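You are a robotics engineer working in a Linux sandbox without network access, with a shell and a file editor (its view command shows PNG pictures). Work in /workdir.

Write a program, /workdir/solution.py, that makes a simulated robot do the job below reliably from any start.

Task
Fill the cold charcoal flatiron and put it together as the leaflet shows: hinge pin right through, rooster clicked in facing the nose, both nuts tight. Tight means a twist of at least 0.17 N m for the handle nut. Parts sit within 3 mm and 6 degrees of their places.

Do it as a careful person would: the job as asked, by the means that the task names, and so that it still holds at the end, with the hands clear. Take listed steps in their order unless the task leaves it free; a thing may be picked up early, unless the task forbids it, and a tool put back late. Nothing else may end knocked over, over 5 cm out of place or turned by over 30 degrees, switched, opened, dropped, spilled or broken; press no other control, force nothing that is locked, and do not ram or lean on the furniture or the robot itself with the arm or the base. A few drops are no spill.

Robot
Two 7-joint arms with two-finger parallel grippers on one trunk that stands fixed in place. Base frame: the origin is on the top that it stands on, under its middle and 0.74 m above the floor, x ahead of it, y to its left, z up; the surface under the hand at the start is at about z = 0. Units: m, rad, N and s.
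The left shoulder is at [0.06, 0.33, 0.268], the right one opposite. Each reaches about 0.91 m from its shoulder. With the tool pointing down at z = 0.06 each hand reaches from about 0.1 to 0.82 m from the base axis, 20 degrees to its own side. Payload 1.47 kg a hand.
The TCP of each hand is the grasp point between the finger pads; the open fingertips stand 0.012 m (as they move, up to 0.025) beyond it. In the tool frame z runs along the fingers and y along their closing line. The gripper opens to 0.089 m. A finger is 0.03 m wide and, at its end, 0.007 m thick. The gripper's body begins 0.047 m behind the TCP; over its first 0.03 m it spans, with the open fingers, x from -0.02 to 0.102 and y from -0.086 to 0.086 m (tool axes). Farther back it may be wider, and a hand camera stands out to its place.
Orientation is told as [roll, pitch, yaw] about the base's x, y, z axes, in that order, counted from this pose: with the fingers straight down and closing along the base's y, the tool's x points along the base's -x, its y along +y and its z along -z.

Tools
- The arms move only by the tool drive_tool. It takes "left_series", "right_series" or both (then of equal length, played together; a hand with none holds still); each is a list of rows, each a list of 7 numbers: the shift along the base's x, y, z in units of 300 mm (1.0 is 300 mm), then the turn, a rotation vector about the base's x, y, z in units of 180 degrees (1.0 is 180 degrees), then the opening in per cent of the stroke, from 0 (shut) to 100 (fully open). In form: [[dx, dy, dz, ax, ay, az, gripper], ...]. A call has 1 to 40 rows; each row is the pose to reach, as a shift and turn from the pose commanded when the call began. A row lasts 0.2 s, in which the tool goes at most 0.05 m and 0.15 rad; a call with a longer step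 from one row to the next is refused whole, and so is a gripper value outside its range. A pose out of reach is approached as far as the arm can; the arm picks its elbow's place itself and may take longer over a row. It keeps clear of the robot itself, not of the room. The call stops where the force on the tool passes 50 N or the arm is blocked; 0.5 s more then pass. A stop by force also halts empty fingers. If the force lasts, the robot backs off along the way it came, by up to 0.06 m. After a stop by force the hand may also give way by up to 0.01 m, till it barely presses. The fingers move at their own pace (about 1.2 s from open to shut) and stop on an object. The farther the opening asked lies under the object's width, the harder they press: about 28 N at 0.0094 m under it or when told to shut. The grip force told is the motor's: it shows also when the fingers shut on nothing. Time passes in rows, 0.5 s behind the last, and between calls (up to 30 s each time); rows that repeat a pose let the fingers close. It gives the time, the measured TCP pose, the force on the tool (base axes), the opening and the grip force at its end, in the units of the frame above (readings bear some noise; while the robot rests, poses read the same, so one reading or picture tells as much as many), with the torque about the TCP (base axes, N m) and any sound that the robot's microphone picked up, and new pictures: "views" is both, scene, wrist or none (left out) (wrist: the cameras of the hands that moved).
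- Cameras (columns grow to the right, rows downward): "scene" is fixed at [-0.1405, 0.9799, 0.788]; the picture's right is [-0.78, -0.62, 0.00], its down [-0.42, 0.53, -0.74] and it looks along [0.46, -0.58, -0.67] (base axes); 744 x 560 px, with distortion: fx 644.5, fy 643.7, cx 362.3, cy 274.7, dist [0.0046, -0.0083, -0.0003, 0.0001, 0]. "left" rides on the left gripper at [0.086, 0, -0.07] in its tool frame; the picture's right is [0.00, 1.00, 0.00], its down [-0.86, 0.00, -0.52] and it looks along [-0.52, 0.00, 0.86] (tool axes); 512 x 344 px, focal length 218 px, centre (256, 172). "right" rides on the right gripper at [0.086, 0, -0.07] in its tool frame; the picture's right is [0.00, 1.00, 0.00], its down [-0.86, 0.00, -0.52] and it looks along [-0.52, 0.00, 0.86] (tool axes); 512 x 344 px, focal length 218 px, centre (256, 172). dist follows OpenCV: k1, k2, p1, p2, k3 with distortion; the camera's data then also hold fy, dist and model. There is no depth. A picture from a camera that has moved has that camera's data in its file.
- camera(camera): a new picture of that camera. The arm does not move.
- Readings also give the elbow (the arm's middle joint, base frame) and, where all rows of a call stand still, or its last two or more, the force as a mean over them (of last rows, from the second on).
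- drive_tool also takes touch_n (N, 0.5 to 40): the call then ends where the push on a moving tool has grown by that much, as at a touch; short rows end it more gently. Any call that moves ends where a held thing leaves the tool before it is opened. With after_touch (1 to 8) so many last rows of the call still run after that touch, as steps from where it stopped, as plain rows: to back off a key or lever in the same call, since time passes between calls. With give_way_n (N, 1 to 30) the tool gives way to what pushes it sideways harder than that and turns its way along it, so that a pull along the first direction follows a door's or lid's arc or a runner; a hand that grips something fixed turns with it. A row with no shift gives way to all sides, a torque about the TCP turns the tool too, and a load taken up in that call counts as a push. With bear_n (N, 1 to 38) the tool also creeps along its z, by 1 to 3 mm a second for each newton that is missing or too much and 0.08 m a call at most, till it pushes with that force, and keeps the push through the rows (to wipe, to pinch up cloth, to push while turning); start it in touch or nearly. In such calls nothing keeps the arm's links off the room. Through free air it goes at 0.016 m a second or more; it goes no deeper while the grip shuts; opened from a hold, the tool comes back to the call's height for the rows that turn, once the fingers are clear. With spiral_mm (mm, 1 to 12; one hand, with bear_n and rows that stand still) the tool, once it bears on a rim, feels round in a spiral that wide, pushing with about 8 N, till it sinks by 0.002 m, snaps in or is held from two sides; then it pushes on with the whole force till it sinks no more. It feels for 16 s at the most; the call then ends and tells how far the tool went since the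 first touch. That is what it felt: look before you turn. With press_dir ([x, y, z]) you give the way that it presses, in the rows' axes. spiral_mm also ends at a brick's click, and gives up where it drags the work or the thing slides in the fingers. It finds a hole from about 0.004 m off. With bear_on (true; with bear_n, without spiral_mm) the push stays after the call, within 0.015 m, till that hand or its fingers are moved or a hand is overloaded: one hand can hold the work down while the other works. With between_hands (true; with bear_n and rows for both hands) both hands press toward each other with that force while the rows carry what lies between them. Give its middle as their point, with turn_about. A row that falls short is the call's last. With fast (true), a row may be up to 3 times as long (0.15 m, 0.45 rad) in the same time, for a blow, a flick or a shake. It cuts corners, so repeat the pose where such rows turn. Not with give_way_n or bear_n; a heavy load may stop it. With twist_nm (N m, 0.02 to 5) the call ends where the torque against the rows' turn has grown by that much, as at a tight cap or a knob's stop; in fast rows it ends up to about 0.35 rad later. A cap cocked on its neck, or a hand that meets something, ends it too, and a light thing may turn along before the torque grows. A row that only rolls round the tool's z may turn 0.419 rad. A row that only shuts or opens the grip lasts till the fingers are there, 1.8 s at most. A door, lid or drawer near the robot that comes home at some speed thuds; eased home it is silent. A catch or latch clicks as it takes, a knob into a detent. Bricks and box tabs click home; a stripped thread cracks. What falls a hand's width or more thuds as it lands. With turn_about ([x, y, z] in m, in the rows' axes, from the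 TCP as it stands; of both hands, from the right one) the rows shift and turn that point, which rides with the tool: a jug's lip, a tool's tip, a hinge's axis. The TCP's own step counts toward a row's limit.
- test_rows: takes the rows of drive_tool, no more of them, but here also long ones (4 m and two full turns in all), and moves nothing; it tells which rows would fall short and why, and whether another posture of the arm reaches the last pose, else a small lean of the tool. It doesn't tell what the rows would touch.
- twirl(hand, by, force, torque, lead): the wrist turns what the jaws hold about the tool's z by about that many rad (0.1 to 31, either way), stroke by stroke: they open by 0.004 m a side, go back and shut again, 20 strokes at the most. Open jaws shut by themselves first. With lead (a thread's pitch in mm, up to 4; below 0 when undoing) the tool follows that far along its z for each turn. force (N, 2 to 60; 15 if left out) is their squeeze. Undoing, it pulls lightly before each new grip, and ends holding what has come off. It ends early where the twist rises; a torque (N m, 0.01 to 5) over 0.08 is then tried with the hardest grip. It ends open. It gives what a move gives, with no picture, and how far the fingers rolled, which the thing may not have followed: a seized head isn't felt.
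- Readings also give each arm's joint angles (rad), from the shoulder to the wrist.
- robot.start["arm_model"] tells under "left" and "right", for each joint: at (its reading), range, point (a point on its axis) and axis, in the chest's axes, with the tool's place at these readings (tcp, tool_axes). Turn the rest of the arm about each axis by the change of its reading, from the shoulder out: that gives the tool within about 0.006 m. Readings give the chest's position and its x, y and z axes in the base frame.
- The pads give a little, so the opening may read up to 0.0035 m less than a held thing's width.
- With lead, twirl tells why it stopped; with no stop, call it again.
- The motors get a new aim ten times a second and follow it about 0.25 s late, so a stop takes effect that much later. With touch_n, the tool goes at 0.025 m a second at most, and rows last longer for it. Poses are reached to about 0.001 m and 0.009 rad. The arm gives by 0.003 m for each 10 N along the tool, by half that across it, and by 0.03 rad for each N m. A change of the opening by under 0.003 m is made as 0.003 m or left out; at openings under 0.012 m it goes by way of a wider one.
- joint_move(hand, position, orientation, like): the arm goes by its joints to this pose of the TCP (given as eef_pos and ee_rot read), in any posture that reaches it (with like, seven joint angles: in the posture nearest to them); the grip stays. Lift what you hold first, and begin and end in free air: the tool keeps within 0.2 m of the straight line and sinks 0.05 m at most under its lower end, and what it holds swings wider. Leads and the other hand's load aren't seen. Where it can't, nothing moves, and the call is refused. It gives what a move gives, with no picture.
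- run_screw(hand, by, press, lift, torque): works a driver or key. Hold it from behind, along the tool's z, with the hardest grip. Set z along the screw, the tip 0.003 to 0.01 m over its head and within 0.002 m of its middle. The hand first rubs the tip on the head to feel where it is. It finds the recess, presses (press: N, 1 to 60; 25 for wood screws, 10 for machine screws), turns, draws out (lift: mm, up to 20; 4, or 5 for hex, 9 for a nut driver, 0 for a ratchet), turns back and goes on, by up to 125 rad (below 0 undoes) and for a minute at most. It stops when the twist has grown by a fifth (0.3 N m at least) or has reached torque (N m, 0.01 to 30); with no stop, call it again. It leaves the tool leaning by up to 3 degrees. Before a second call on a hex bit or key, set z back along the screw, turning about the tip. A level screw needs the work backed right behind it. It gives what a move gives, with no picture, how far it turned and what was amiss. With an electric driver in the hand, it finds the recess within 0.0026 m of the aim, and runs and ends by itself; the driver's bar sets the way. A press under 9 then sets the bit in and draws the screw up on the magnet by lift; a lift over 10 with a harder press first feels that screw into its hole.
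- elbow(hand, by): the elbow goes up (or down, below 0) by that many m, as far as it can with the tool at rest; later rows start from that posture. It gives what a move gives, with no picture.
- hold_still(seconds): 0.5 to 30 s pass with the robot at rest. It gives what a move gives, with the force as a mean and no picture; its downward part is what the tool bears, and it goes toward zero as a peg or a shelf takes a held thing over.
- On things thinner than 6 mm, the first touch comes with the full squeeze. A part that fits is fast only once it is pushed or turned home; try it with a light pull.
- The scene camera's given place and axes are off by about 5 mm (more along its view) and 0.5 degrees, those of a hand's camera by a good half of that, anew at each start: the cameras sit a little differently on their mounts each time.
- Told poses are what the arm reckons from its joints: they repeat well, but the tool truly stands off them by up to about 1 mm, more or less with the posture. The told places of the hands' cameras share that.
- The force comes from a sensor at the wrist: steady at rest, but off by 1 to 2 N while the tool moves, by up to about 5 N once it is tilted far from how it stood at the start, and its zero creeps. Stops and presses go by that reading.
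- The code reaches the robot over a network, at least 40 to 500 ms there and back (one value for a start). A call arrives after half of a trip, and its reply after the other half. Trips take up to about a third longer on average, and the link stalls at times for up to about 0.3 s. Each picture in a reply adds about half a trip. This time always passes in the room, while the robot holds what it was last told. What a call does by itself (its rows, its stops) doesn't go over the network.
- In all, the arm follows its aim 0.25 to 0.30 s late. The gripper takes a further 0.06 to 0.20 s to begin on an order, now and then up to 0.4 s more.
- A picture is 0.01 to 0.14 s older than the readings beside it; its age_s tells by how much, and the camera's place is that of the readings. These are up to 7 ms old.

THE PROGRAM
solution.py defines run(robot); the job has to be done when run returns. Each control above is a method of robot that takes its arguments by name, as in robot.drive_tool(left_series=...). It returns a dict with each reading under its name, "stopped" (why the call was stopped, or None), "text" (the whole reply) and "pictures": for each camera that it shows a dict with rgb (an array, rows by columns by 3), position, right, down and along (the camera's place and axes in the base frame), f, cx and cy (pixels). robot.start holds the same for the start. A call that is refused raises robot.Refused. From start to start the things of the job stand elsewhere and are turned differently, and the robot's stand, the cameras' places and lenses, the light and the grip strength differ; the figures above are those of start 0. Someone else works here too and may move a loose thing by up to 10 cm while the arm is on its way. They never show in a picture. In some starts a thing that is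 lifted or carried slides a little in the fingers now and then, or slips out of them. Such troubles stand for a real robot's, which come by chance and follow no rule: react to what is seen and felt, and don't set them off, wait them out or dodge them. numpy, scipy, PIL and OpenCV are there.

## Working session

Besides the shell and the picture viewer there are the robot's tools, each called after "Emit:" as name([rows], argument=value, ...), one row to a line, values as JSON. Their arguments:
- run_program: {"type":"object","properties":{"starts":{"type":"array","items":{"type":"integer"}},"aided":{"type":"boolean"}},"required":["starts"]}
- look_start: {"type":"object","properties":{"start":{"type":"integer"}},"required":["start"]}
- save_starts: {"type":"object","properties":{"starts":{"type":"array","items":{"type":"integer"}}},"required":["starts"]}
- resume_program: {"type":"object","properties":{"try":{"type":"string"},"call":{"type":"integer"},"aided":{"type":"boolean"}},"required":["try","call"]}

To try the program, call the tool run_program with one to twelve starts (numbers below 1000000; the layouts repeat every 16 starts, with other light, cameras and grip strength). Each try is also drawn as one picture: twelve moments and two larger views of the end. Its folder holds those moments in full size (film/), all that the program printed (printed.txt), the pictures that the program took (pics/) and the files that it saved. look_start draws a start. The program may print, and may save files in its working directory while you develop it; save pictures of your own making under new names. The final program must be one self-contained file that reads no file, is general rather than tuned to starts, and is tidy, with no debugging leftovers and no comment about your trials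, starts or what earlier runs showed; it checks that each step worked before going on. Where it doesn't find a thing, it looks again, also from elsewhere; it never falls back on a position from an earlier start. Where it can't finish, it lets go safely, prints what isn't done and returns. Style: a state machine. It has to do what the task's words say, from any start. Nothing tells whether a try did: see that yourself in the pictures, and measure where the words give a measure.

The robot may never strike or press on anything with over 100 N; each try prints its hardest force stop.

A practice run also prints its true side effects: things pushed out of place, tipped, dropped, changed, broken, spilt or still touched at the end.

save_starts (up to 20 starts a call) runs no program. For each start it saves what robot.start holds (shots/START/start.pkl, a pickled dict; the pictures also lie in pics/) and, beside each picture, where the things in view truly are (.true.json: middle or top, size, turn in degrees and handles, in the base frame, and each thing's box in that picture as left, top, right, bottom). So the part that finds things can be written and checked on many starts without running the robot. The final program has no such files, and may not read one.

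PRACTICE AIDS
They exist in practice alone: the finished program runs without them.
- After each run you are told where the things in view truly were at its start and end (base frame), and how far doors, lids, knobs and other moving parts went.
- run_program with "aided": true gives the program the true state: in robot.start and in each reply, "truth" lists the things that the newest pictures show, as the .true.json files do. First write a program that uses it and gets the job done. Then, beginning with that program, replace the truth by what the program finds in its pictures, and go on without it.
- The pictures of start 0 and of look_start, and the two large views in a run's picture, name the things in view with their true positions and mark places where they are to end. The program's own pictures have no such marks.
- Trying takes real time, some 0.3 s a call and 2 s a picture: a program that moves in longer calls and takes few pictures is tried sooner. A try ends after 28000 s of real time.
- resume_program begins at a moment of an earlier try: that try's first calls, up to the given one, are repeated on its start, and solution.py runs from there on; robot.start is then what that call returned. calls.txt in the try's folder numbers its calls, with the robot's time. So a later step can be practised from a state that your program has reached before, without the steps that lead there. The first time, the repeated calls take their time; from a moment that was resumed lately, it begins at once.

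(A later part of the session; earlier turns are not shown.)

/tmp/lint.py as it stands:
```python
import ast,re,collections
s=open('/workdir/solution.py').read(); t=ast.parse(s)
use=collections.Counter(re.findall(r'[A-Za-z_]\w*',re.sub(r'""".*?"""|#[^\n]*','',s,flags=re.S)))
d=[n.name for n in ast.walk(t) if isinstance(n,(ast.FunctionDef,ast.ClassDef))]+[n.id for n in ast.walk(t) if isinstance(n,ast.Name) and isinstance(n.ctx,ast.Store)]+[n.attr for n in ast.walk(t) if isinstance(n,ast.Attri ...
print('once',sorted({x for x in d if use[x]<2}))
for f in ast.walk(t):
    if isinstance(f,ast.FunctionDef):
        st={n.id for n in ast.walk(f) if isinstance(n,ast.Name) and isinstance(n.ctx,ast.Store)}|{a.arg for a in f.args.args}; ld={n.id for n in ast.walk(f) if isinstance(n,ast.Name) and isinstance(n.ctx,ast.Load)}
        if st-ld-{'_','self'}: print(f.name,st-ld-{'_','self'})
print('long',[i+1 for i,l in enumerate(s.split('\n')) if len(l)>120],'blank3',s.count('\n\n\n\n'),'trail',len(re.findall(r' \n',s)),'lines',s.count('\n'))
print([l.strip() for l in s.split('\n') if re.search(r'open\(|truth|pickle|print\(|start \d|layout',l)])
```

Emit:
run_program(starts=[132,136,137,138,139,140,141,142,143,144,145,146], aided=true)

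```text
start 132: the program ran to its end; ended at 1847 s after 840 calls; force stops 0; side effects: none; picture: runs/067_start132/film.png
truly, at the start (base frame, m): charcoal briquette middle [0.286, 0.623, 0.021], turned 58.0 degrees; charcoal briquette middle [0.374, 0.517, 0.021], turned 11.0 degrees; charcoal briquette middle [0.469, 0.602, 0.012], turned -25.0 degrees; flatiron lid middle [0.196, 0.003, 0.061], turned 95.0 degrees; hinge pin middle [0.372, 0.145, 0.026], turned -90.0 degrees; heat shield middle [0.372, 0.279, 0.015], turned 19.0 degrees; wooden handle middle [0.34, 0.006, 0.02], turned -54.0 degrees; rooster latch middle [0.165, 0.232, 0.017], turned 92.0 degrees; handle nut middle [0.423, 0.078, 0.016], turned 64.0 degrees; handle nut middle [0.523, 0.009, 0.007], turned -106.0 degrees; charcoal flatiron leaflet middle [0.565, 0.3, 0.133], turned -90.0 degrees; flatiron body middle [0.242, 0.299, 0.05], turned -90.0 degrees; charcoal flatiron work board middle [0.292, 0.3, 0.017], turned -90.0 degrees
truly, at the end (base frame, m): flatiron lid middle [0.242, 0.3, 0.118], turned -90.0 degrees; hinge pin middle [0.238, 0.204, 0.079], turned -91.0 degrees; heat shield middle [0.243, 0.294, 0.095], turned -90.0 degrees; wooden handle middle [0.242, 0.294, 0.146], turned -89.0 degrees; rooster latch middle [0.243, 0.382, 0.087], turned -89.0 degrees; handle nut middle [0.243, 0.248, 0.164], turned -129.0 degrees; handle nut middle [0.242, 0.34, 0.164], turned 32.0 degrees; folded orange pouch middle [0.11, 0.865, 0.009], turned -96.0 degrees; folded green pouch middle [0.21, 0.9, 0.009], turned -86.0 degrees; coiled strap middle [0.011, 0.881, 0.009], turned 90.0 degrees
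truly, parts that move: pink mailer right inner wall turns from 90 (shut) to 0 (open) degrees: 0 at the start, 0 to 0 on the way, 0 at the end
the iron is put together

start 136: the program ran to its end; ended at 2015 s after 928 calls; force stops 0; side effects: none; picture: runs/067_start136/film.png
truly, at the start (base frame, m): fire grate middle [0.222, 0.656, 0.023], turned -97.0 degrees; charcoal briquette middle [0.117, 0.509, 0.012], turned 17.0 degrees; charcoal briquette middle [0.332, 0.596, 0.021], turned -49.0 degrees; charcoal briquette middle [0.272, 0.496, 0.021], turned 25.0 degrees; flatiron lid middle [0.203, -0.026, 0.061], turned 25.0 degrees; hinge pin middle [0.372, 0.145, 0.026], turned -90.0 degrees; heat shield middle [0.382, 0.28, 0.015], turned 81.0 degrees; wooden handle middle [0.499, -0.067, 0.011], turned -137.0 degrees; rooster latch middle [0.393, 0.435, 0.017], turned -172.0 degrees; handle nut middle [0.374, 0.038, 0.016], turned -161.0 degrees; handle nut middle [0.392, -0.005, 0.016], turned -90.0 degrees; folded orange pouch middle [0.11, 0.865, 0.009], turned -96.0 degrees; coiled strap middle [0.01, 0.881, 0.009], turned 90.0 degrees; charcoal flatiron leaflet middle [0.563, 0.271, 0.133], turned -95.0 degrees; folded green pouch middle [0.21, 0.9, 0.009], turned -86.0 degrees; flatiron body middle [0.242, 0.3, 0.05], turned -90.0 degrees
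truly, at the end (base frame, m): flatiron lid middle [0.242, 0.301, 0.118], turned -91.0 degrees; heat shield middle [0.243, 0.296, 0.095], turned 89.0 degrees; wooden handle middle [0.243, 0.294, 0.146], turned -90.0 degrees; rooster latch middle [0.243, 0.383, 0.087], turned -90.0 degrees; handle nut middle [0.243, 0.341, 0.164], turned -68.0 degrees
truly, parts that move: pink mailer right inner wall turns from 90 (shut) to 0 (open) degrees: 0 at the start, 0 to 0 on the way, 0 at the end
the iron is put together

start 137: the program ran to its end; ended at 1707 s after 906 calls; force stops 0; side effects: none; picture: runs/067_start137/film.png
truly, at the start (base frame, m): fire grate middle [0.242, 0.612, 0.024], turned 168.0 degrees; charcoal briquette middle [0.463, 0.534, 0.021], turned 28.0 degrees; charcoal briquette middle [0.181, 0.33, 0.012], turned -178.0 degrees; charcoal briquette middle [0.183, 0.487, 0.017], turned -91.0 degrees; flatiron lid middle [0.27, 0.005, 0.061], turned -105.0 degrees; hinge pin middle [0.422, 0.145, 0.026], turned -90.0 degrees; heat shield middle [0.443, 0.289, 0.015], turned -114.0 degrees; wooden handle middle [0.424, -0.087, 0.016], turned 0.0 degrees; rooster latch middle [0.386, 0.697, 0.01], turned -7.0 degrees; handle nut middle [0.556, 0.024, 0.007], turned 71.0 degrees; handle nut middle [0.421, -0.024, 0.016], turned -166.0 degrees; flatiron body middle [0.292, 0.3, 0.05], turned -90.0 degrees; charcoal flatiron work board middle [0.342, 0.3, 0.017], turned -90.0 degrees; coiled strap middle [0.06, 0.881, 0.009], turned 90.0 degrees; folded orange pouch middle [0.16, 0.865, 0.009], turned -96.0 degrees; charcoal flatiron leaflet middle [0.615, 0.3, 0.133], turned -90.0 degrees
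truly, at the end (base frame, m): flatiron lid middle [0.292, 0.3, 0.118], turned -90.0 degrees; heat shield middle [0.292, 0.294, 0.095], turned 90.0 degrees; wooden handle middle [0.292, 0.293, 0.146], turned -91.0 degrees; rooster latch middle [0.292, 0.383, 0.087], turned -90.0 degrees; handle nut middle [0.292, 0.34, 0.164], turned -133.0 degrees
truly, parts that move: pink mailer right inner wall turns from 90 (shut) to 0 (open) degrees: 0 at the start, 0 to 0 on the way, 0 at the end
the iron is put together

start 138: the program ran to its end; ended at 2051 s after 881 calls; force stops 0; side effects: none; picture: runs/067_start138/film.png
truly, at the start (base frame, m): fire grate middle [0.158, 0.59, 0.025], turned 79.0 degrees; charcoal briquette middle [0.257, 0.582, 0.021], turned 154.0 degrees; charcoal briquette middle [0.397, 0.399, 0.021], turned 156.0 degrees; charcoal briquette middle [0.098, 0.428, 0.012], turned -47.0 degrees; flatiron lid middle [0.182, 0.034, 0.061], turned -135.0 degrees; hinge pin middle [0.372, 0.145, 0.026], turned -90.0 degrees; heat shield middle [0.393, 0.255, 0.015], turned -74.0 degrees; wooden handle middle [0.327, 0.025, 0.02], turned -90.0 degrees; rooster latch middle [0.364, 0.496, 0.017], turned -35.0 degrees; handle nut middle [0.44, 0.094, 0.011], turned 146.0 degrees; handle nut middle [0.499, -0.047, 0.007], turned 168.0 degrees; flatiron body middle [0.242, 0.3, 0.05], turned -90.0 degrees; charcoal flatiron leaflet middle [0.573, 0.308, 0.133], turned -90.0 degrees; charcoal flatiron work board middle [0.292, 0.3, 0.017], turned -90.0 degrees
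truly, at the end (base frame, m): flatiron lid middle [0.242, 0.301, 0.118], turned -91.0 degrees; heat shield middle [0.242, 0.294, 0.095], turned -91.0 degrees; wooden handle middle [0.242, 0.294, 0.146], turned 90.0 degrees; rooster latch middle [0.243, 0.383, 0.087], turned -90.0 degrees; handle nut middle [0.243, 0.341, 0.164], turned 107.0 degrees
truly, parts that move: pink mailer right inner wall turns from 90 (shut) to 0 (open) degrees: 0 at the start, 0 to 0 on the way, 0 at the end
the iron is put together

start 139: the program ran to its end; ended at 2024 s after 896 calls; force stops 0; side effects: none; picture: runs/067_start139/film.png
truly, at the start (base frame, m): fire grate middle [0.234, 0.567, 0.027], turned -107.0 degrees; charcoal briquette middle [0.371, 0.599, 0.021], turned -147.0 degrees; charcoal briquette middle [0.184, 0.367, 0.012], turned 9.0 degrees; charcoal briquette middle [0.441, 0.605, 0.021], turned 176.0 degrees; flatiron lid middle [0.247, -0.002, 0.061], turned 104.0 degrees; hinge pin middle [0.422, 0.095, 0.026], turned -90.0 degrees; heat shield middle [0.444, 0.193, 0.015], turned 138.0 degrees; wooden handle middle [0.362, -0.107, 0.02], turned -77.0 degrees; rooster latch middle [0.4, 0.486, 0.017], turned 150.0 degrees; handle nut middle [0.508, -0.019, 0.007], turned 162.0 degrees; handle nut middle [0.473, -0.072, 0.016], turned -172.0 degrees; flatiron body middle [0.292, 0.25, 0.05], turned -90.0 degrees; charcoal flatiron work board middle [0.342, 0.25, 0.017], turned -90.0 degrees; charcoal flatiron leaflet middle [0.615, 0.25, 0.133], turned -90.0 degrees
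truly, at the end (base frame, m): flatiron lid middle [0.293, 0.25, 0.118], turned -91.0 degrees; hinge pin middle [0.287, 0.153, 0.079], turned -91.0 degrees; heat shield middle [0.293, 0.243, 0.095], turned -91.0 degrees; wooden handle middle [0.293, 0.243, 0.146], turned -90.0 degrees; rooster latch middle [0.293, 0.332, 0.087], turned -90.0 degrees; handle nut middle [0.293, 0.29, 0.164], turned 54.0 degrees; handle nut middle [0.292, 0.198, 0.164], turned -176.0 degrees
truly, parts that move: pink mailer right inner wall turns from 90 (shut) to 0 (open) degrees: 0 at the start, 0 to 0 on the way, 0 at the end
the iron is put together

start 140: the program ran to its end; ended at 2137 s after 871 calls; force stops 0; side effects: none; picture: runs/067_start140/film.png
truly, at the start (base frame, m): fire grate middle [0.222, 0.534, 0.027], turned -90.0 degrees; charcoal briquette middle [0.343, 0.521, 0.021], turned -13.0 degrees; charcoal briquette middle [0.135, 0.51, 0.018], turned -94.0 degrees; charcoal briquette middle [0.056, 0.422, 0.012], turned -2.0 degrees; flatiron lid middle [0.19, 0.006, 0.061], turned -4.0 degrees; hinge pin middle [0.372, 0.145, 0.026], turned -90.0 degrees; heat shield middle [0.357, 0.24, 0.015], turned -108.0 degrees; wooden handle middle [0.374, 0.041, 0.02], turned 51.0 degrees; rooster latch middle [0.316, 0.686, 0.011], turned -5.0 degrees; handle nut middle [0.53, 0.031, 0.007], turned 149.0 degrees; handle nut middle [0.454, -0.106, 0.007], turned -137.0 degrees; folded orange pouch middle [0.11, 0.865, 0.009], turned -96.0 degrees; coiled strap middle [0.01, 0.881, 0.009], turned 90.0 degrees; folded green pouch middle [0.21, 0.9, 0.009], turned -86.0 degrees; pink mailer right inner wall middle [0.06, 1.006,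 0.002], turned to 0.0 degrees (shut 90.0, open 0.0); pink mailer right wall top middle [0.06, 1.04, 0.002], turned to 0.0 degrees (shut 90.0, open 0.0)
truly, at the end (base frame, m): flatiron lid middle [0.242, 0.3, 0.118], turned -90.0 degrees; heat shield middle [0.243, 0.294, 0.095], turned 91.0 degrees; wooden handle middle [0.241, 0.294, 0.146], turned -89.0 degrees; rooster latch middle [0.242, 0.383, 0.087], turned -89.0 degrees; handle nut middle [0.242, 0.248, 0.164], turned -72.0 degrees; handle nut middle [0.242, 0.34, 0.164], turned 167.0 degrees; folded orange pouch middle [0.11, 0.865, 0.009], turned -96.0 degrees; folded green pouch middle [0.21, 0.9, 0.009], turned -86.0 degrees; coiled strap middle [0.01, 0.881, 0.009], turned 90.0 degrees
truly, parts that move: pink mailer right inner wall turns from 90 (shut) to 0 (open) degrees: 0 at the start, 0 to 0 on the way, 0 at the end; pink mailer right wall top turns from 90 (shut) to 0 (open) degrees: 0 at the start, 0 to 0 on the way, 0 at the end
the iron is put together

start 141: the program ran to its end; ended at 1710 s after 814 calls; force stops 0; side effects: none; picture: runs/067_start141/film.png
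truly, at the start (base frame, m): fire grate middle [0.255, 0.539, 0.027], turned -173.0 degrees; charcoal briquette middle [0.35, 0.681, 0.019], turned 45.0 degrees; charcoal briquette middle [0.422, 0.577, 0.021], turned 160.0 degrees; charcoal briquette middle [0.124, 0.452, 0.012], turned -34.0 degrees; flatiron lid middle [0.189, -0.007, 0.061], turned 77.0 degrees; hinge pin middle [0.372, 0.145, 0.026], turned -90.0 degrees; heat shield middle [0.378, 0.239, 0.015], turned 13.0 degrees; wooden handle middle [0.349, -0.068, 0.02], turned 159.0 degrees; rooster latch middle [0.441, 0.472, 0.011], turned -119.0 degrees; handle nut middle [0.481, 0.011, 0.007], turned 97.0 degrees; handle nut middle [0.412, 0.002, 0.016], turned -78.0 degrees; folded orange pouch middle [0.11, 0.865, 0.009], turned -96.0 degrees; coiled strap middle [0.011, 0.881, 0.009], turned 90.0 degrees; charcoal flatiron leaflet middle [0.578, 0.307, 0.133], turned -89.0 degrees; folded green pouch middle [0.21, 0.9, 0.009], turned -86.0 degrees; pink mailer right inner wall middle [0.06, 1.006, 0.002], turned to 0.0 degrees (shut 90.0, open 0.0)
truly, at the end (base frame, m): flatiron lid middle [0.242, 0.301, 0.118], turned -91.0 degrees; hinge pin middle [0.237, 0.205, 0.079], turned -91.0 degrees; heat shield middle [0.242, 0.295, 0.095], turned 90.0 degrees; wooden handle middle [0.242, 0.295, 0.146], turned 90.0 degrees; rooster latch middle [0.243, 0.383, 0.087], turned -90.0 degrees; handle nut middle [0.242, 0.249, 0.164], turned -49.0 degrees; handle nut middle [0.243, 0.341, 0.164], turned 25.0 degrees; folded orange pouch middle [0.11, 0.865, 0.009], turned -96.0 degrees; folded green pouch middle [0.21, 0.9, 0.009], turned -86.0 degrees; coiled strap middle [0.011, 0.881, 0.009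], turned 90.0 degrees
truly, parts that move: pink mailer right inner wall turns from 90 (shut) to 0 (open) degrees: 0 at the start, 0 to 0 on the way, 0 at the end; pink mailer right lid wing turns from 90 (shut) to 0 (open) degrees: 0 at the start, 0 to 0 on the way, 0 at the end
the iron is put together

start 142: the program ran to its end; ended at 2042 s after 1097 calls; force stops 0; side effects: none; picture: runs/067_start142/film.png
truly, at the start (base frame, m): fire grate middle [0.31, 0.434, 0.027], turned 0.0 degrees; charcoal briquette middle [0.343, 0.614, 0.021], turned -37.0 degrees; charcoal briquette middle [0.431, 0.651, 0.012], turned -114.0 degrees; charcoal briquette middle [0.166, 0.184, 0.012], turned 23.0 degrees; flatiron lid middle [0.243, 0.007, 0.061], turned -90.0 degrees; hinge pin middle [0.422, 0.095, 0.026], turned -90.0 degrees; heat shield middle [0.419, 0.187, 0.015], turned -145.0 degrees; wooden handle middle [0.372, -0.072, 0.02], turned 79.0 degrees; rooster latch middle [0.368, 0.514, 0.017], turned 28.0 degrees; handle nut middle [0.59, -0.048, 0.007], turned -86.0 degrees; handle nut middle [0.531, -0.094, 0.007], turned 25.0 degrees; flatiron body middle [0.292, 0.25, 0.05], turned -90.0 degrees; charcoal flatiron work board middle [0.342, 0.25, 0.017], turned -90.0 degrees; charcoal flatiron leaflet middle [0.605, 0.222, 0.133], turned -90.0 degrees
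truly, at the end (base frame, m): flatiron lid middle [0.292, 0.25, 0.118], turned -90.0 degrees; hinge pin middle [0.287, 0.154, 0.079], turned -91.0 degrees; heat shield middle [0.292, 0.244, 0.095], turned 91.0 degrees; wooden handle middle [0.291, 0.243, 0.146], turned -89.0 degrees; rooster latch middle [0.293, 0.333, 0.087], turned -90.0 degrees; handle nut middle [0.292, 0.198, 0.164], turned -53.0 degrees; handle nut middle [0.292, 0.29, 0.164], turned -168.0 degrees; folded green pouch middle [0.26, 0.85, 0.009], turned -86.0 degrees
truly, parts that move: pink mailer right inner wall turns from 90 (shut) to 0 (open) degrees: 0 at the start, 0 to 0 on the way, 0 at the end
the iron is put together

start 143: the program ran to its end; ended at 2018 s after 910 calls; force stops 0; side effects: none; picture: runs/067_start143/film.png
truly, at the start (base frame, m): fire grate middle [0.317, 0.222, 0.027], turned 2.0 degrees; charcoal briquette middle [0.187, 0.295, 0.018], turned -104.0 degrees; charcoal briquette middle [0.463, 0.275, 0.021], turned 67.0 degrees; charcoal briquette middle [0.458, 0.2, 0.021], turned -12.0 degrees; flatiron lid middle [0.151, -0.068, 0.052], turned -86.0 degrees; hinge pin middle [0.422, -0.105, 0.026], turned -90.0 degrees; heat shield middle [0.427, 0.05, 0.015], turned -90.0 degrees; wooden handle middle [0.595, -0.291, 0.011], turned -16.0 degrees; rooster latch middle [0.394, 0.453, 0.008], turned -94.0 degrees; handle nut middle [0.457, -0.149, 0.016], turned 26.0 degrees; handle nut middle [0.491, -0.226, 0.011], turned 41.0 degrees; charcoal flatiron leaflet middle [0.626, 0.041, 0.133], turned -89.0 degrees; flatiron body middle [0.292, 0.049, 0.05], turned -90.0 degrees; charcoal flatiron work board middle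 [0.342, 0.05, 0.017], turned -90.0 degrees; folded green pouch middle [0.26, 0.65, 0.009], turned -86.0 degrees
truly, at the end (base frame, m): flatiron lid middle [0.292, 0.05, 0.118], turned -90.0 degrees; hinge pin middle [0.287, -0.046, 0.079], turned -91.0 degrees; heat shield middle [0.292, 0.044, 0.095], turned -90.0 degrees; wooden handle middle [0.293, 0.044, 0.146], turned -89.0 degrees; rooster latch middle [0.293, 0.132, 0.087], turned -90.0 degrees; handle nut middle [0.292, 0.09, 0.164], turned 66.0 degrees; handle nut middle [0.292, -0.002, 0.164], turned -168.0 degrees; folded orange pouch middle [0.16, 0.615, 0.009], turned -96.0 degrees; coiled strap middle [0.061, 0.631, 0.009], turned 90.0 degrees; pink mailer right inner wall middle [0.11, 0.756, 0.002], turned to 0.0 degrees (shut 90.0, open 0.0); pink mailer right wall top middle [0.11, 0.79, 0.002], turned to 0.0 degrees (shut 90.0, open 0.0); pink mailer right outer wall middle [0.11, 0.823, 0.002], turned to -0.0 degrees (shut 90.0, open 0.0); pink mailer right front ear middle [0.024, 0.833, 0.002], turned to -0.0 degrees (shut 90.0, open 0.0); pink mailer middle [0.11, 0.95, 0.002], turned -90.0 degrees; pink mailer front wall middle [0.023, 0.95, 0.002], turned to 0.0 degrees (shut 90.0, open 0.0)
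truly, parts that move: pink mailer right inner wall turns from 90 (shut) to 0 (open) degrees: 0 at the start, 0 to 0 on the way, 0 at the end; pink mailer right wall top turns from 90 (shut) to 0 (open) degrees: 0 at the start, 0 to 0 on the way, 0 at the end; pink mailer right outer wall turns from 90 (shut) to 0 (open) degrees: -0 at the start, -0 to -0 on the way, -0 at the end; pink mailer right front ear turns from 90 (shut) to 0 (open) degrees: -0 at the start, -0 to -0 on the way, -0 at the end; pink mailer right back ear turns from 90 (shut) to 0 (open) degrees: 0 at the start, 0 to 0 on the way, 0 at the end; pink mailer front wall turns from 90 (shut) to 0 (open) degrees: 0 at the start, 0 to 0 on the way, 0 at the end
the iron is put together

start 144: the program ran to its end; ended at 1864 s after 994 calls; force stops 0; side effects: none; picture: runs/067_start144/film.png
truly, at the start (base frame, m): fire grate middle [0.198, 0.595, 0.023], turned -53.0 degrees; charcoal briquette middle [0.301, 0.739, 0.012], turned -30.0 degrees; charcoal briquette middle [0.46, 0.432, 0.021], turned -84.0 degrees; charcoal briquette middle [0.452, 0.631, 0.021], turned 77.0 degrees; flatiron lid middle [0.24, 0.026, 0.061], turned 58.0 degrees; hinge pin middle [0.422, 0.145, 0.026], turned -90.0 degrees; heat shield middle [0.417, 0.252, 0.015], turned 110.0 degrees; wooden handle middle [0.377, 0.025, 0.02], turned -90.0 degrees; rooster latch middle [0.496, 0.576, 0.008], turned 14.0 degrees; handle nut middle [0.419, 0.041, 0.016], turned 175.0 degrees; handle nut middle [0.54, -0.014, 0.007], turned -116.0 degrees; charcoal flatiron leaflet middle [0.616, 0.28, 0.133], turned -86.0 degrees; charcoal flatiron work board middle [0.342, 0.3, 0.017], turned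 -90.0 degrees; flatiron body middle [0.292, 0.299, 0.05], turned -90.0 degrees
truly, at the end (base frame, m): flatiron lid middle [0.292, 0.3, 0.118], turned -91.0 degrees; hinge pin middle [0.287, 0.204, 0.079], turned -89.0 degrees; heat shield middle [0.292, 0.294, 0.095], turned 90.0 degrees; wooden handle middle [0.293, 0.294, 0.146], turned -91.0 degrees; rooster latch middle [0.292, 0.382, 0.087], turned -90.0 degrees; handle nut middle [0.293, 0.34, 0.164], turned -14.0 degrees; handle nut middle [0.292, 0.248, 0.164], turned -16.0 degrees; folded green pouch middle [0.26, 0.9, 0.009], turned -86.0 degrees
truly, parts that move: pink mailer right inner wall turns from 90 (shut) to 0 (open) degrees: 0 at the start, 0 to 0 on the way, 0 at the end; pink mailer right wall top turns from 90 (shut) to 0 (open) degrees: 0 at the start, 0 to 0 on the way, 0 at the end; pink mailer right lid wing turns from 90 (shut) to 0 (open) degrees: 0 at the start, 0 to 0 on the way, 0 at the end; pink mailer right back ear turns from 90 (shut) to 0 (open) degrees: 0 at the start, 0 to 0 on the way, 0 at the end
the iron is put together

start 145: the program ran to its end; ended at 1808 s after 932 calls; force stops 0; side effects: none; picture: runs/067_start145/film.png
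truly, at the start (base frame, m): fire grate middle [0.125, 0.508, 0.023], turned 124.0 degrees; charcoal briquette middle [0.389, 0.717, 0.012], turned 87.0 degrees; charcoal briquette middle [0.424, 0.485, 0.021], turned 101.0 degrees; charcoal briquette middle [0.26, 0.508, 0.021], turned 0.0 degrees; flatiron lid middle [0.13, 0.038, 0.058], turned -99.0 degrees; hinge pin middle [0.372, 0.145, 0.026], turned -90.0 degrees; heat shield middle [0.376, 0.254, 0.015], turned 139.0 degrees; wooden handle middle [0.336, -0.076, 0.02], turned 96.0 degrees; rooster latch middle [0.401, 0.392, 0.017], turned 153.0 degrees; handle nut middle [0.54, 0.048, 0.007], turned 58.0 degrees; handle nut middle [0.488, -0.024, 0.007], turned -156.0 degrees; charcoal flatiron leaflet middle [0.578, 0.321, 0.133], turned -89.0 degrees; flatiron body middle [0.242, 0.3, 0.05], turned -90.0 degrees; charcoal flatiron work board middle [0.292, 0.3, 0.017], turned -90.0 degrees
truly, at the end (base frame, m): flatiron lid middle [0.243, 0.3, 0.118], turned -91.0 degrees; hinge pin middle [0.237, 0.204, 0.079], turned -90.0 degrees; heat shield middle [0.243, 0.294, 0.095], turned 89.0 degrees; wooden handle middle [0.243, 0.295, 0.146], turned -90.0 degrees; rooster latch middle [0.243, 0.383, 0.087], turned -90.0 degrees; handle nut middle [0.242, 0.248, 0.164], turned 55.0 degrees; handle nut middle [0.244, 0.34, 0.164], turned -15.0 degrees; folded orange pouch middle [0.11, 0.865, 0.009], turned -96.0 degrees; folded green pouch middle [0.21, 0.9, 0.009], turned -86.0 degrees
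truly, parts that move: pink mailer right inner wall turns from 90 (shut) to 0 (open) degrees: 0 at the start, 0 to 0 on the way, 0 at the end
the iron is put together

start 146: the program ran to its end; ended at 1860 s after 850 calls; force stops 0; side effects: none; picture: runs/067_start146/film.png
truly, at the start (base frame, m): fire grate middle [0.199, 0.522, 0.023], turned 36.0 degrees; charcoal briquette middle [0.389, 0.446, 0.021], turned -46.0 degrees; charcoal briquette middle [0.31, 0.577, 0.021], turned -176.0 degrees; charcoal briquette middle [0.208, 0.285, 0.021], turned -21.0 degrees; flatiron lid middle [0.218, 0.058, 0.061], turned 69.0 degrees; hinge pin middle [0.422, 0.145, 0.026], turned -90.0 degrees; heat shield middle [0.423, 0.218, 0.015], turned 179.0 degrees; wooden handle middle [0.377, 0.025, 0.02], turned -90.0 degrees; rooster latch middle [0.452, 0.516, 0.017], turned 151.0 degrees; handle nut middle [0.516, -0.003, 0.007], turned -73.0 degrees; handle nut middle [0.465, -0.026, 0.016], turned -95.0 degrees; flatiron body middle [0.292, 0.3, 0.05], turned -90.0 degrees; charcoal flatiron leaflet middle [0.618, 0.316, 0.133], turned -93.0 degrees; charcoal flatiron work board middle [0.342, 0.3, 0.017], turned -90.0 degrees
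truly, at the end (base frame, m): flatiron lid middle [0.292, 0.3, 0.118], turned -91.0 degrees; heat shield middle [0.292, 0.294, 0.095], turned 89.0 degrees; wooden handle middle [0.293, 0.294, 0.146], turned -91.0 degrees; rooster latch middle [0.292, 0.383, 0.087], turned -90.0 degrees; handle nut middle [0.293, 0.34, 0.164], turned -68.0 degrees; folded green pouch middle [0.26, 0.9, 0.009], turned -86.0 degrees
truly, parts that move: pink mailer right inner wall turns from 90 (shut) to 0 (open) degrees: 0 at the start, 0 to 0 on the way, 0 at the end
the iron is put together
```

```bash
cd /workdir && cat src/*.py > solution.py && dev/S 067 && dev/E 067 2 && grep -H ROUTE runs/067*/log.txt | sed 's/runs.067_start//; s/.log.txt//' | cut -c1-170 | head -60
```

```text
== 067_start132 0 drags, in: grat4 rear7 
408 pick the fingers did not close on the rooster [0.46, 0.45]
== 067_start136 0 drags, in: grat4 roos11 fron15 
189 see_load the briquette does not sit in the fingers as it should [0.23, 0.23]
213 pick the briquette is not where it was [0.03, 0.08]
690 drive_tool stopped in row 6 (left hand): the held thing left the tool
691 lift the nut has left the fingers [0.52, 0.52]
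== 067_start137 0 drags, in: grat4 hing10 
311 pick the briquette is not where it was [0.05, 0.09]
== 067_start138 0 drags, in: grat4 hand7 
== 067_start139 0 drags, in: grat4 roos6 
101 drive_tool stopped in row 5 (left hand): the held thing left the tool
102 travel the grate has left the fingers [0.68, 0.68]
606 drive_tool heard: thud; stopped in row 20 (left hand): the held thing left the tool
607 travel the handle has left the fingers [0.68, 0.69]
== 067_start140 0 drags, in: grat4 roos6 
== 067_start141 0 drags, in: grat4 
== 067_start142 0 drags, in: grat4 roos66 roos10 hand15 fron7 
453 drive_tool stopped in row 6 (left hand): the held thing left the tool
454 lift the rooster has left the fingers [0.51, 0.52]
== 067_start143 0 drags, in: grat4 hand11 
282 pick the briquette is not where it was [0.05, 0.14]
== 067_start144 0 drags, in: grat4 rear7 
766 drive_tool heard: thud; stopped in row 16 (left hand): the held thing left the tool
767 travel the nut has left the fingers [0.48, 0.17]
== 067_start145 0 drags, in: grat4 
471 travel a pose is out of reach [0.57, 0.56]
796 pick the nut is not where it was [0.01, 0.03]
== 067_start146 0 drags, in: grat4 roos10 
96 pick the grate is not where it was [0.03, 0.03]
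start132 11 
start136 11 bri(1.0,2.2,0.0;0) shi(1.0,2.2,0.0;-1)
start137 11 bri(-2.0,0.2,0.0;1)
start138 11 
start139 11 gra(2.0,0.7,0.0;0)
start140 11 
start141 11 
start142 11 
start143 11 gra(2.0,0.7,0.0;0)
start144 11 
start145 11 bri(-2.0,0.2,0.0;1) pin(-2.0,-0.3,-0.5;0)
start146 11 
140:41 74s   ROUTE NARROW swing None (0, 0) [30, 30] [25, 25] z 0.260 0.260 0.339
140:41 74s   ROUTE NARROW carry None (0, 0) [30, 30] [25, 25] z 0.260 0.260 0.339
```

```bash
cd /workdir && dev/L 067_start142 450 690 | grep -v "touch F" | head -60; cat src/*.py | cmp - solution.py && echo clean && python /tmp/lint.py; wc -l solution.py; cp solution.py data/bak/clean_068.py
```

```text
450 v89 in_place True [0.51, 0.52] [ 0.5 -0.2 0 ][0 0 0.4] TRUE d=[ 1.4 0.2 -0.1] yaw 28/28 tilt 98/98
452 shut to 0.0369
453 the held thing left the tool; the commanded pose is now the measured one F [-0.4, 0.3, -0.2] z 0.0678 w 0.004
454 TROUBLE lift the rooster has left the fingers [0.51, 0.52]
454 PRINT lift: the rooster has left the fingers
455 FIND rooster 
466 v91 in_place True [0.41, 0.42] [0 0 -0.][ 0 0 -0.] TRUE d=[ 0.3 0.4 -0.1] yaw 32/32 tilt 98/98
466 v91 inspect rooster True 0.42 [371.3 506.4 16.9] TRUE d=[ 0.3 0.4 -0.1] yaw 32/32 tilt 98/98
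466 plan left rooster in its block 1.0+2.6 open 58,58 lean 36 
466 PICK rooster 
472 v92 in_place True [0.52, 0.52] [-0.3 -0.1 0 ][0 0 0.] TRUE d=[0 0.3 -0.1] yaw 32/32 tilt 98/98
474 shut to 0.0369
477 v93 load [0.48, 0.54, 0.54] [-3.9 -0.2 4.3][ 0.1 -4.5 0.5] w 0.0369 TRUE d=[ 0.5 -0.2 -5.3] yaw 31/31 tilt 94/98
477 INSERT rooster 
481 v94 load [0.48, 0.49, 0.49] [ 0.7 -2.3 1.8][ 2.6 -2.6 -3 ] w 0.0359 TRUE d=[-3.3 -5.3 0.7] yaw -30/-29 tilt 5/7
481 v94 guide [0.66, 0.71] [0 -1.2 0 ][ 0 0 -0.4] TRUE d=[-0.6 0.3 -0.5] yaw -90/-90 tilt 0/0
484 v95 load [0.49, 0.49, 0.49] [0 -0.1 0.1][0 -0.2 -0.4] w 0.0359 TRUE d=[-3.4 -5.1 0.8] yaw -30/-28 tilt 1/7
484 v95 guide [0.62, 0.7] [ 0.6 -0.3 0 ][0 0 0.2] TRUE d=[-0.9 -0.2 -0.5] yaw -90/-90 tilt 0/0
487 v96 load [0.48, 0.49, 0.49] [0 0 0.1][-0.1 -0.1 -0.1] w 0.0359 TRUE d=[-3.2 -5.1 1.2] yaw -30/-28 tilt 0/7
487 v96 guide [0.66, 0.66] [0 0.1 0 ][ 0 0 -0.] TRUE d=[-0.8 -0.3 -0.5] yaw -90/-90 tilt 0/0
500 NOTIN rooster in its block (0, 0, 27) calls 13 [ 0.3 -0.6 27.6][-0.1 -0.3 0 ] F [ 0 0.1 -0.3]
502 v97 load [0.5, 0.51, 0.5] [-0.2 0 0.1][-0.1 -0.2 -0.1] w 0.0359 TRUE d=[-3 -4.7 0.7] yaw -30/-28 tilt 0/7
502 v97 guide [0.68, 0.67] [0 0 -0.][0 0 0.] TRUE d=[-0.8 -0.2 -0.5] yaw -90/-90 tilt 0/0
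505 v98 load [0.49, 0.5, 0.5] [ 0 -0.1 0 ][-0.1 -0.1 -0.3] w 0.0359 TRUE d=[-2.9 -4.6 0.9] yaw -30/-29 tilt 0/7
505 v98 guide [0.68, 0.68] [-0.1 0 0 ][0 0 0.] TRUE d=[-0.8 -0.2 -0.5] yaw -90/-90 tilt 0/0
534 NOTIN rooster in its block (0, 0, 27) calls 29 [0 -0.1 27.4][ 0 0 -0.1] F [ 0.3 0.5 -0.7]
536 v99 load [0.48, 0.48, 0.48] [-0.2 -0.2 0 ][ 0 0 -0.3] w 0.0359 TRUE d=[-3.7 -5.3 0.5] yaw -30/-29 tilt 0/8
536 v99 guide [0.68, 0.69] [0 0 0.][ 0 0 -0.] TRUE d=[-0.7 -0.2 -0.5] yaw -90/-90 tilt 0/0
602 IN rooster in its block (0, 0, 27) calls 66 [-3.3 0.7 5.1][ 0.3 -0.1 0.1] F [-0.1 1 0.5]
604 FIND rooster 
615 v101 inspect rooster False 0.17 [407.4 415.1 16.9] TRUE d=[ 2.4 -12.9 -0.1] yaw 14/-171 tilt 98/98
635 v105 in_place True [0.44, 0.44] [ 0 0 0.][0 0 0.] TRUE d=[ 0.9 0.3 0 ] yaw -171/-171 tilt 98/98
635 v105 inspect rooster True 0.44 [405.9 428.3 17 ] TRUE d=[ 0.9 0.3 0 ] yaw -171/-171 tilt 98/98
635 plan left rooster in its block 1.6+1.5 open 58,58 lean 48 
635 PICK rooster 
641 v106 in_place True [0.53, 0.52] [-0.2 -0.4 0 ][0 0 0.2] TRUE d=[ 0.6 -0.1 0 ] yaw -171/-171 tilt 98/98
643 shut to 0.0372
646 v107 load [0.52, 0.52, 0.53] [-0.1 0.1 0.1][-0.1 -0.3 -0.2] w 0.0369 TRUE d=[0.5 0 0.1] yaw -170/-171 tilt 98/98
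646 INSERT rooster 
651 v108 load [0.45, 0.45, 0.12] [ 0.7 0.2 -0.1][0 0.4 -0.1] w 0.0369 TRUE d=[ 0.7 0.6 -0.3] yaw -30/-31 tilt 1/1
651 v108 guide [0.72, 0.74] [0 0.1 0 ][ 0 0 -0.] TRUE d=[-0.6 -0.2 -0.5] yaw -90/-90 tilt 0/0
654 v109 load [0.46, 0.17, 0.14] [ 0.2 -0.3 -0.2][ 0.7 0.5 -0.5] w 0.0369 TRUE d=[ 0.5 0.6 -0.1] yaw -30/-31 tilt 1/1
654 v109 guide [0.67, 0.71] [0.1 0 0 ][ 0 0 -0.] TRUE d=[-0.6 -0.3 -0.5] yaw -90/-90 tilt 0/0
657 v110 load [0.47, 0.15, 0.13] [ 0 0.3 -0.1][-0.2 0.3 0.4] w 0.0369 TRUE d=[0.8 0.5 0.1] yaw -30/-31 tilt 1/2
657 v110 guide [0.64, 0.69] [-0.1 -0.6 0 ][ 0 0.1 -0.3] TRUE d=[-1.3 -0.2 -0.5] yaw -90/-90 tilt 0/0
660 v111 load [0.46, 0.17, 0.13] [ 0.2 -0.4 -0.2][ 0.5 0.4 -0.5] w 0.0369 TRUE d=[0.1 0.4 0.5] yaw -31/-31 tilt 1/2
660 v111 guide [0.67, 0.68] [-0.1 0.1 0 ][ 0 0 -0.] TRUE d=[-1.2 -0.1 -0.5] yaw -90/-90 tilt 0/0
671 IN rooster in its block (0, 0, 27) calls 10 [-1.3 0.6 4.5][-0.1 0.1 0.3] F [-0.4 0.2 -0.6]
673 FIND rooster 
684 v113 in_place True [0.44, 0.44] [0 0 -0.][0 0 0.] TRUE d=[-0.1 0.3 -0.3] yaw -29/-30 tilt 0/0
684 v113 inspect rooster True 0.44 [416.9 370.3 42.7] TRUE d=[-0.1 0.3 -0.3] yaw -29/-30 tilt 0/0
684 plan left rooster 0.0+0.1 open 30,30 lean 0 
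684 PICK rooster 
690 v114 in_place True [0.42, 0.42] [-0.2 -0.1 0 ][ 0 0 -0.2] TRUE d=[-0.2 0.2 -0.3] yaw -30/-30 tilt 0/0
clean
once ['__post_init__']
long [] blank3 0 trail 0 lines 2275
['print(f"{state.__name__}: {trouble}")', 'print(f"the {arm.hand} arm is not parked: {trouble}")', 'print(f"not done: {undone}" if undone else "the iron is put together")']
2275 solution.py
```

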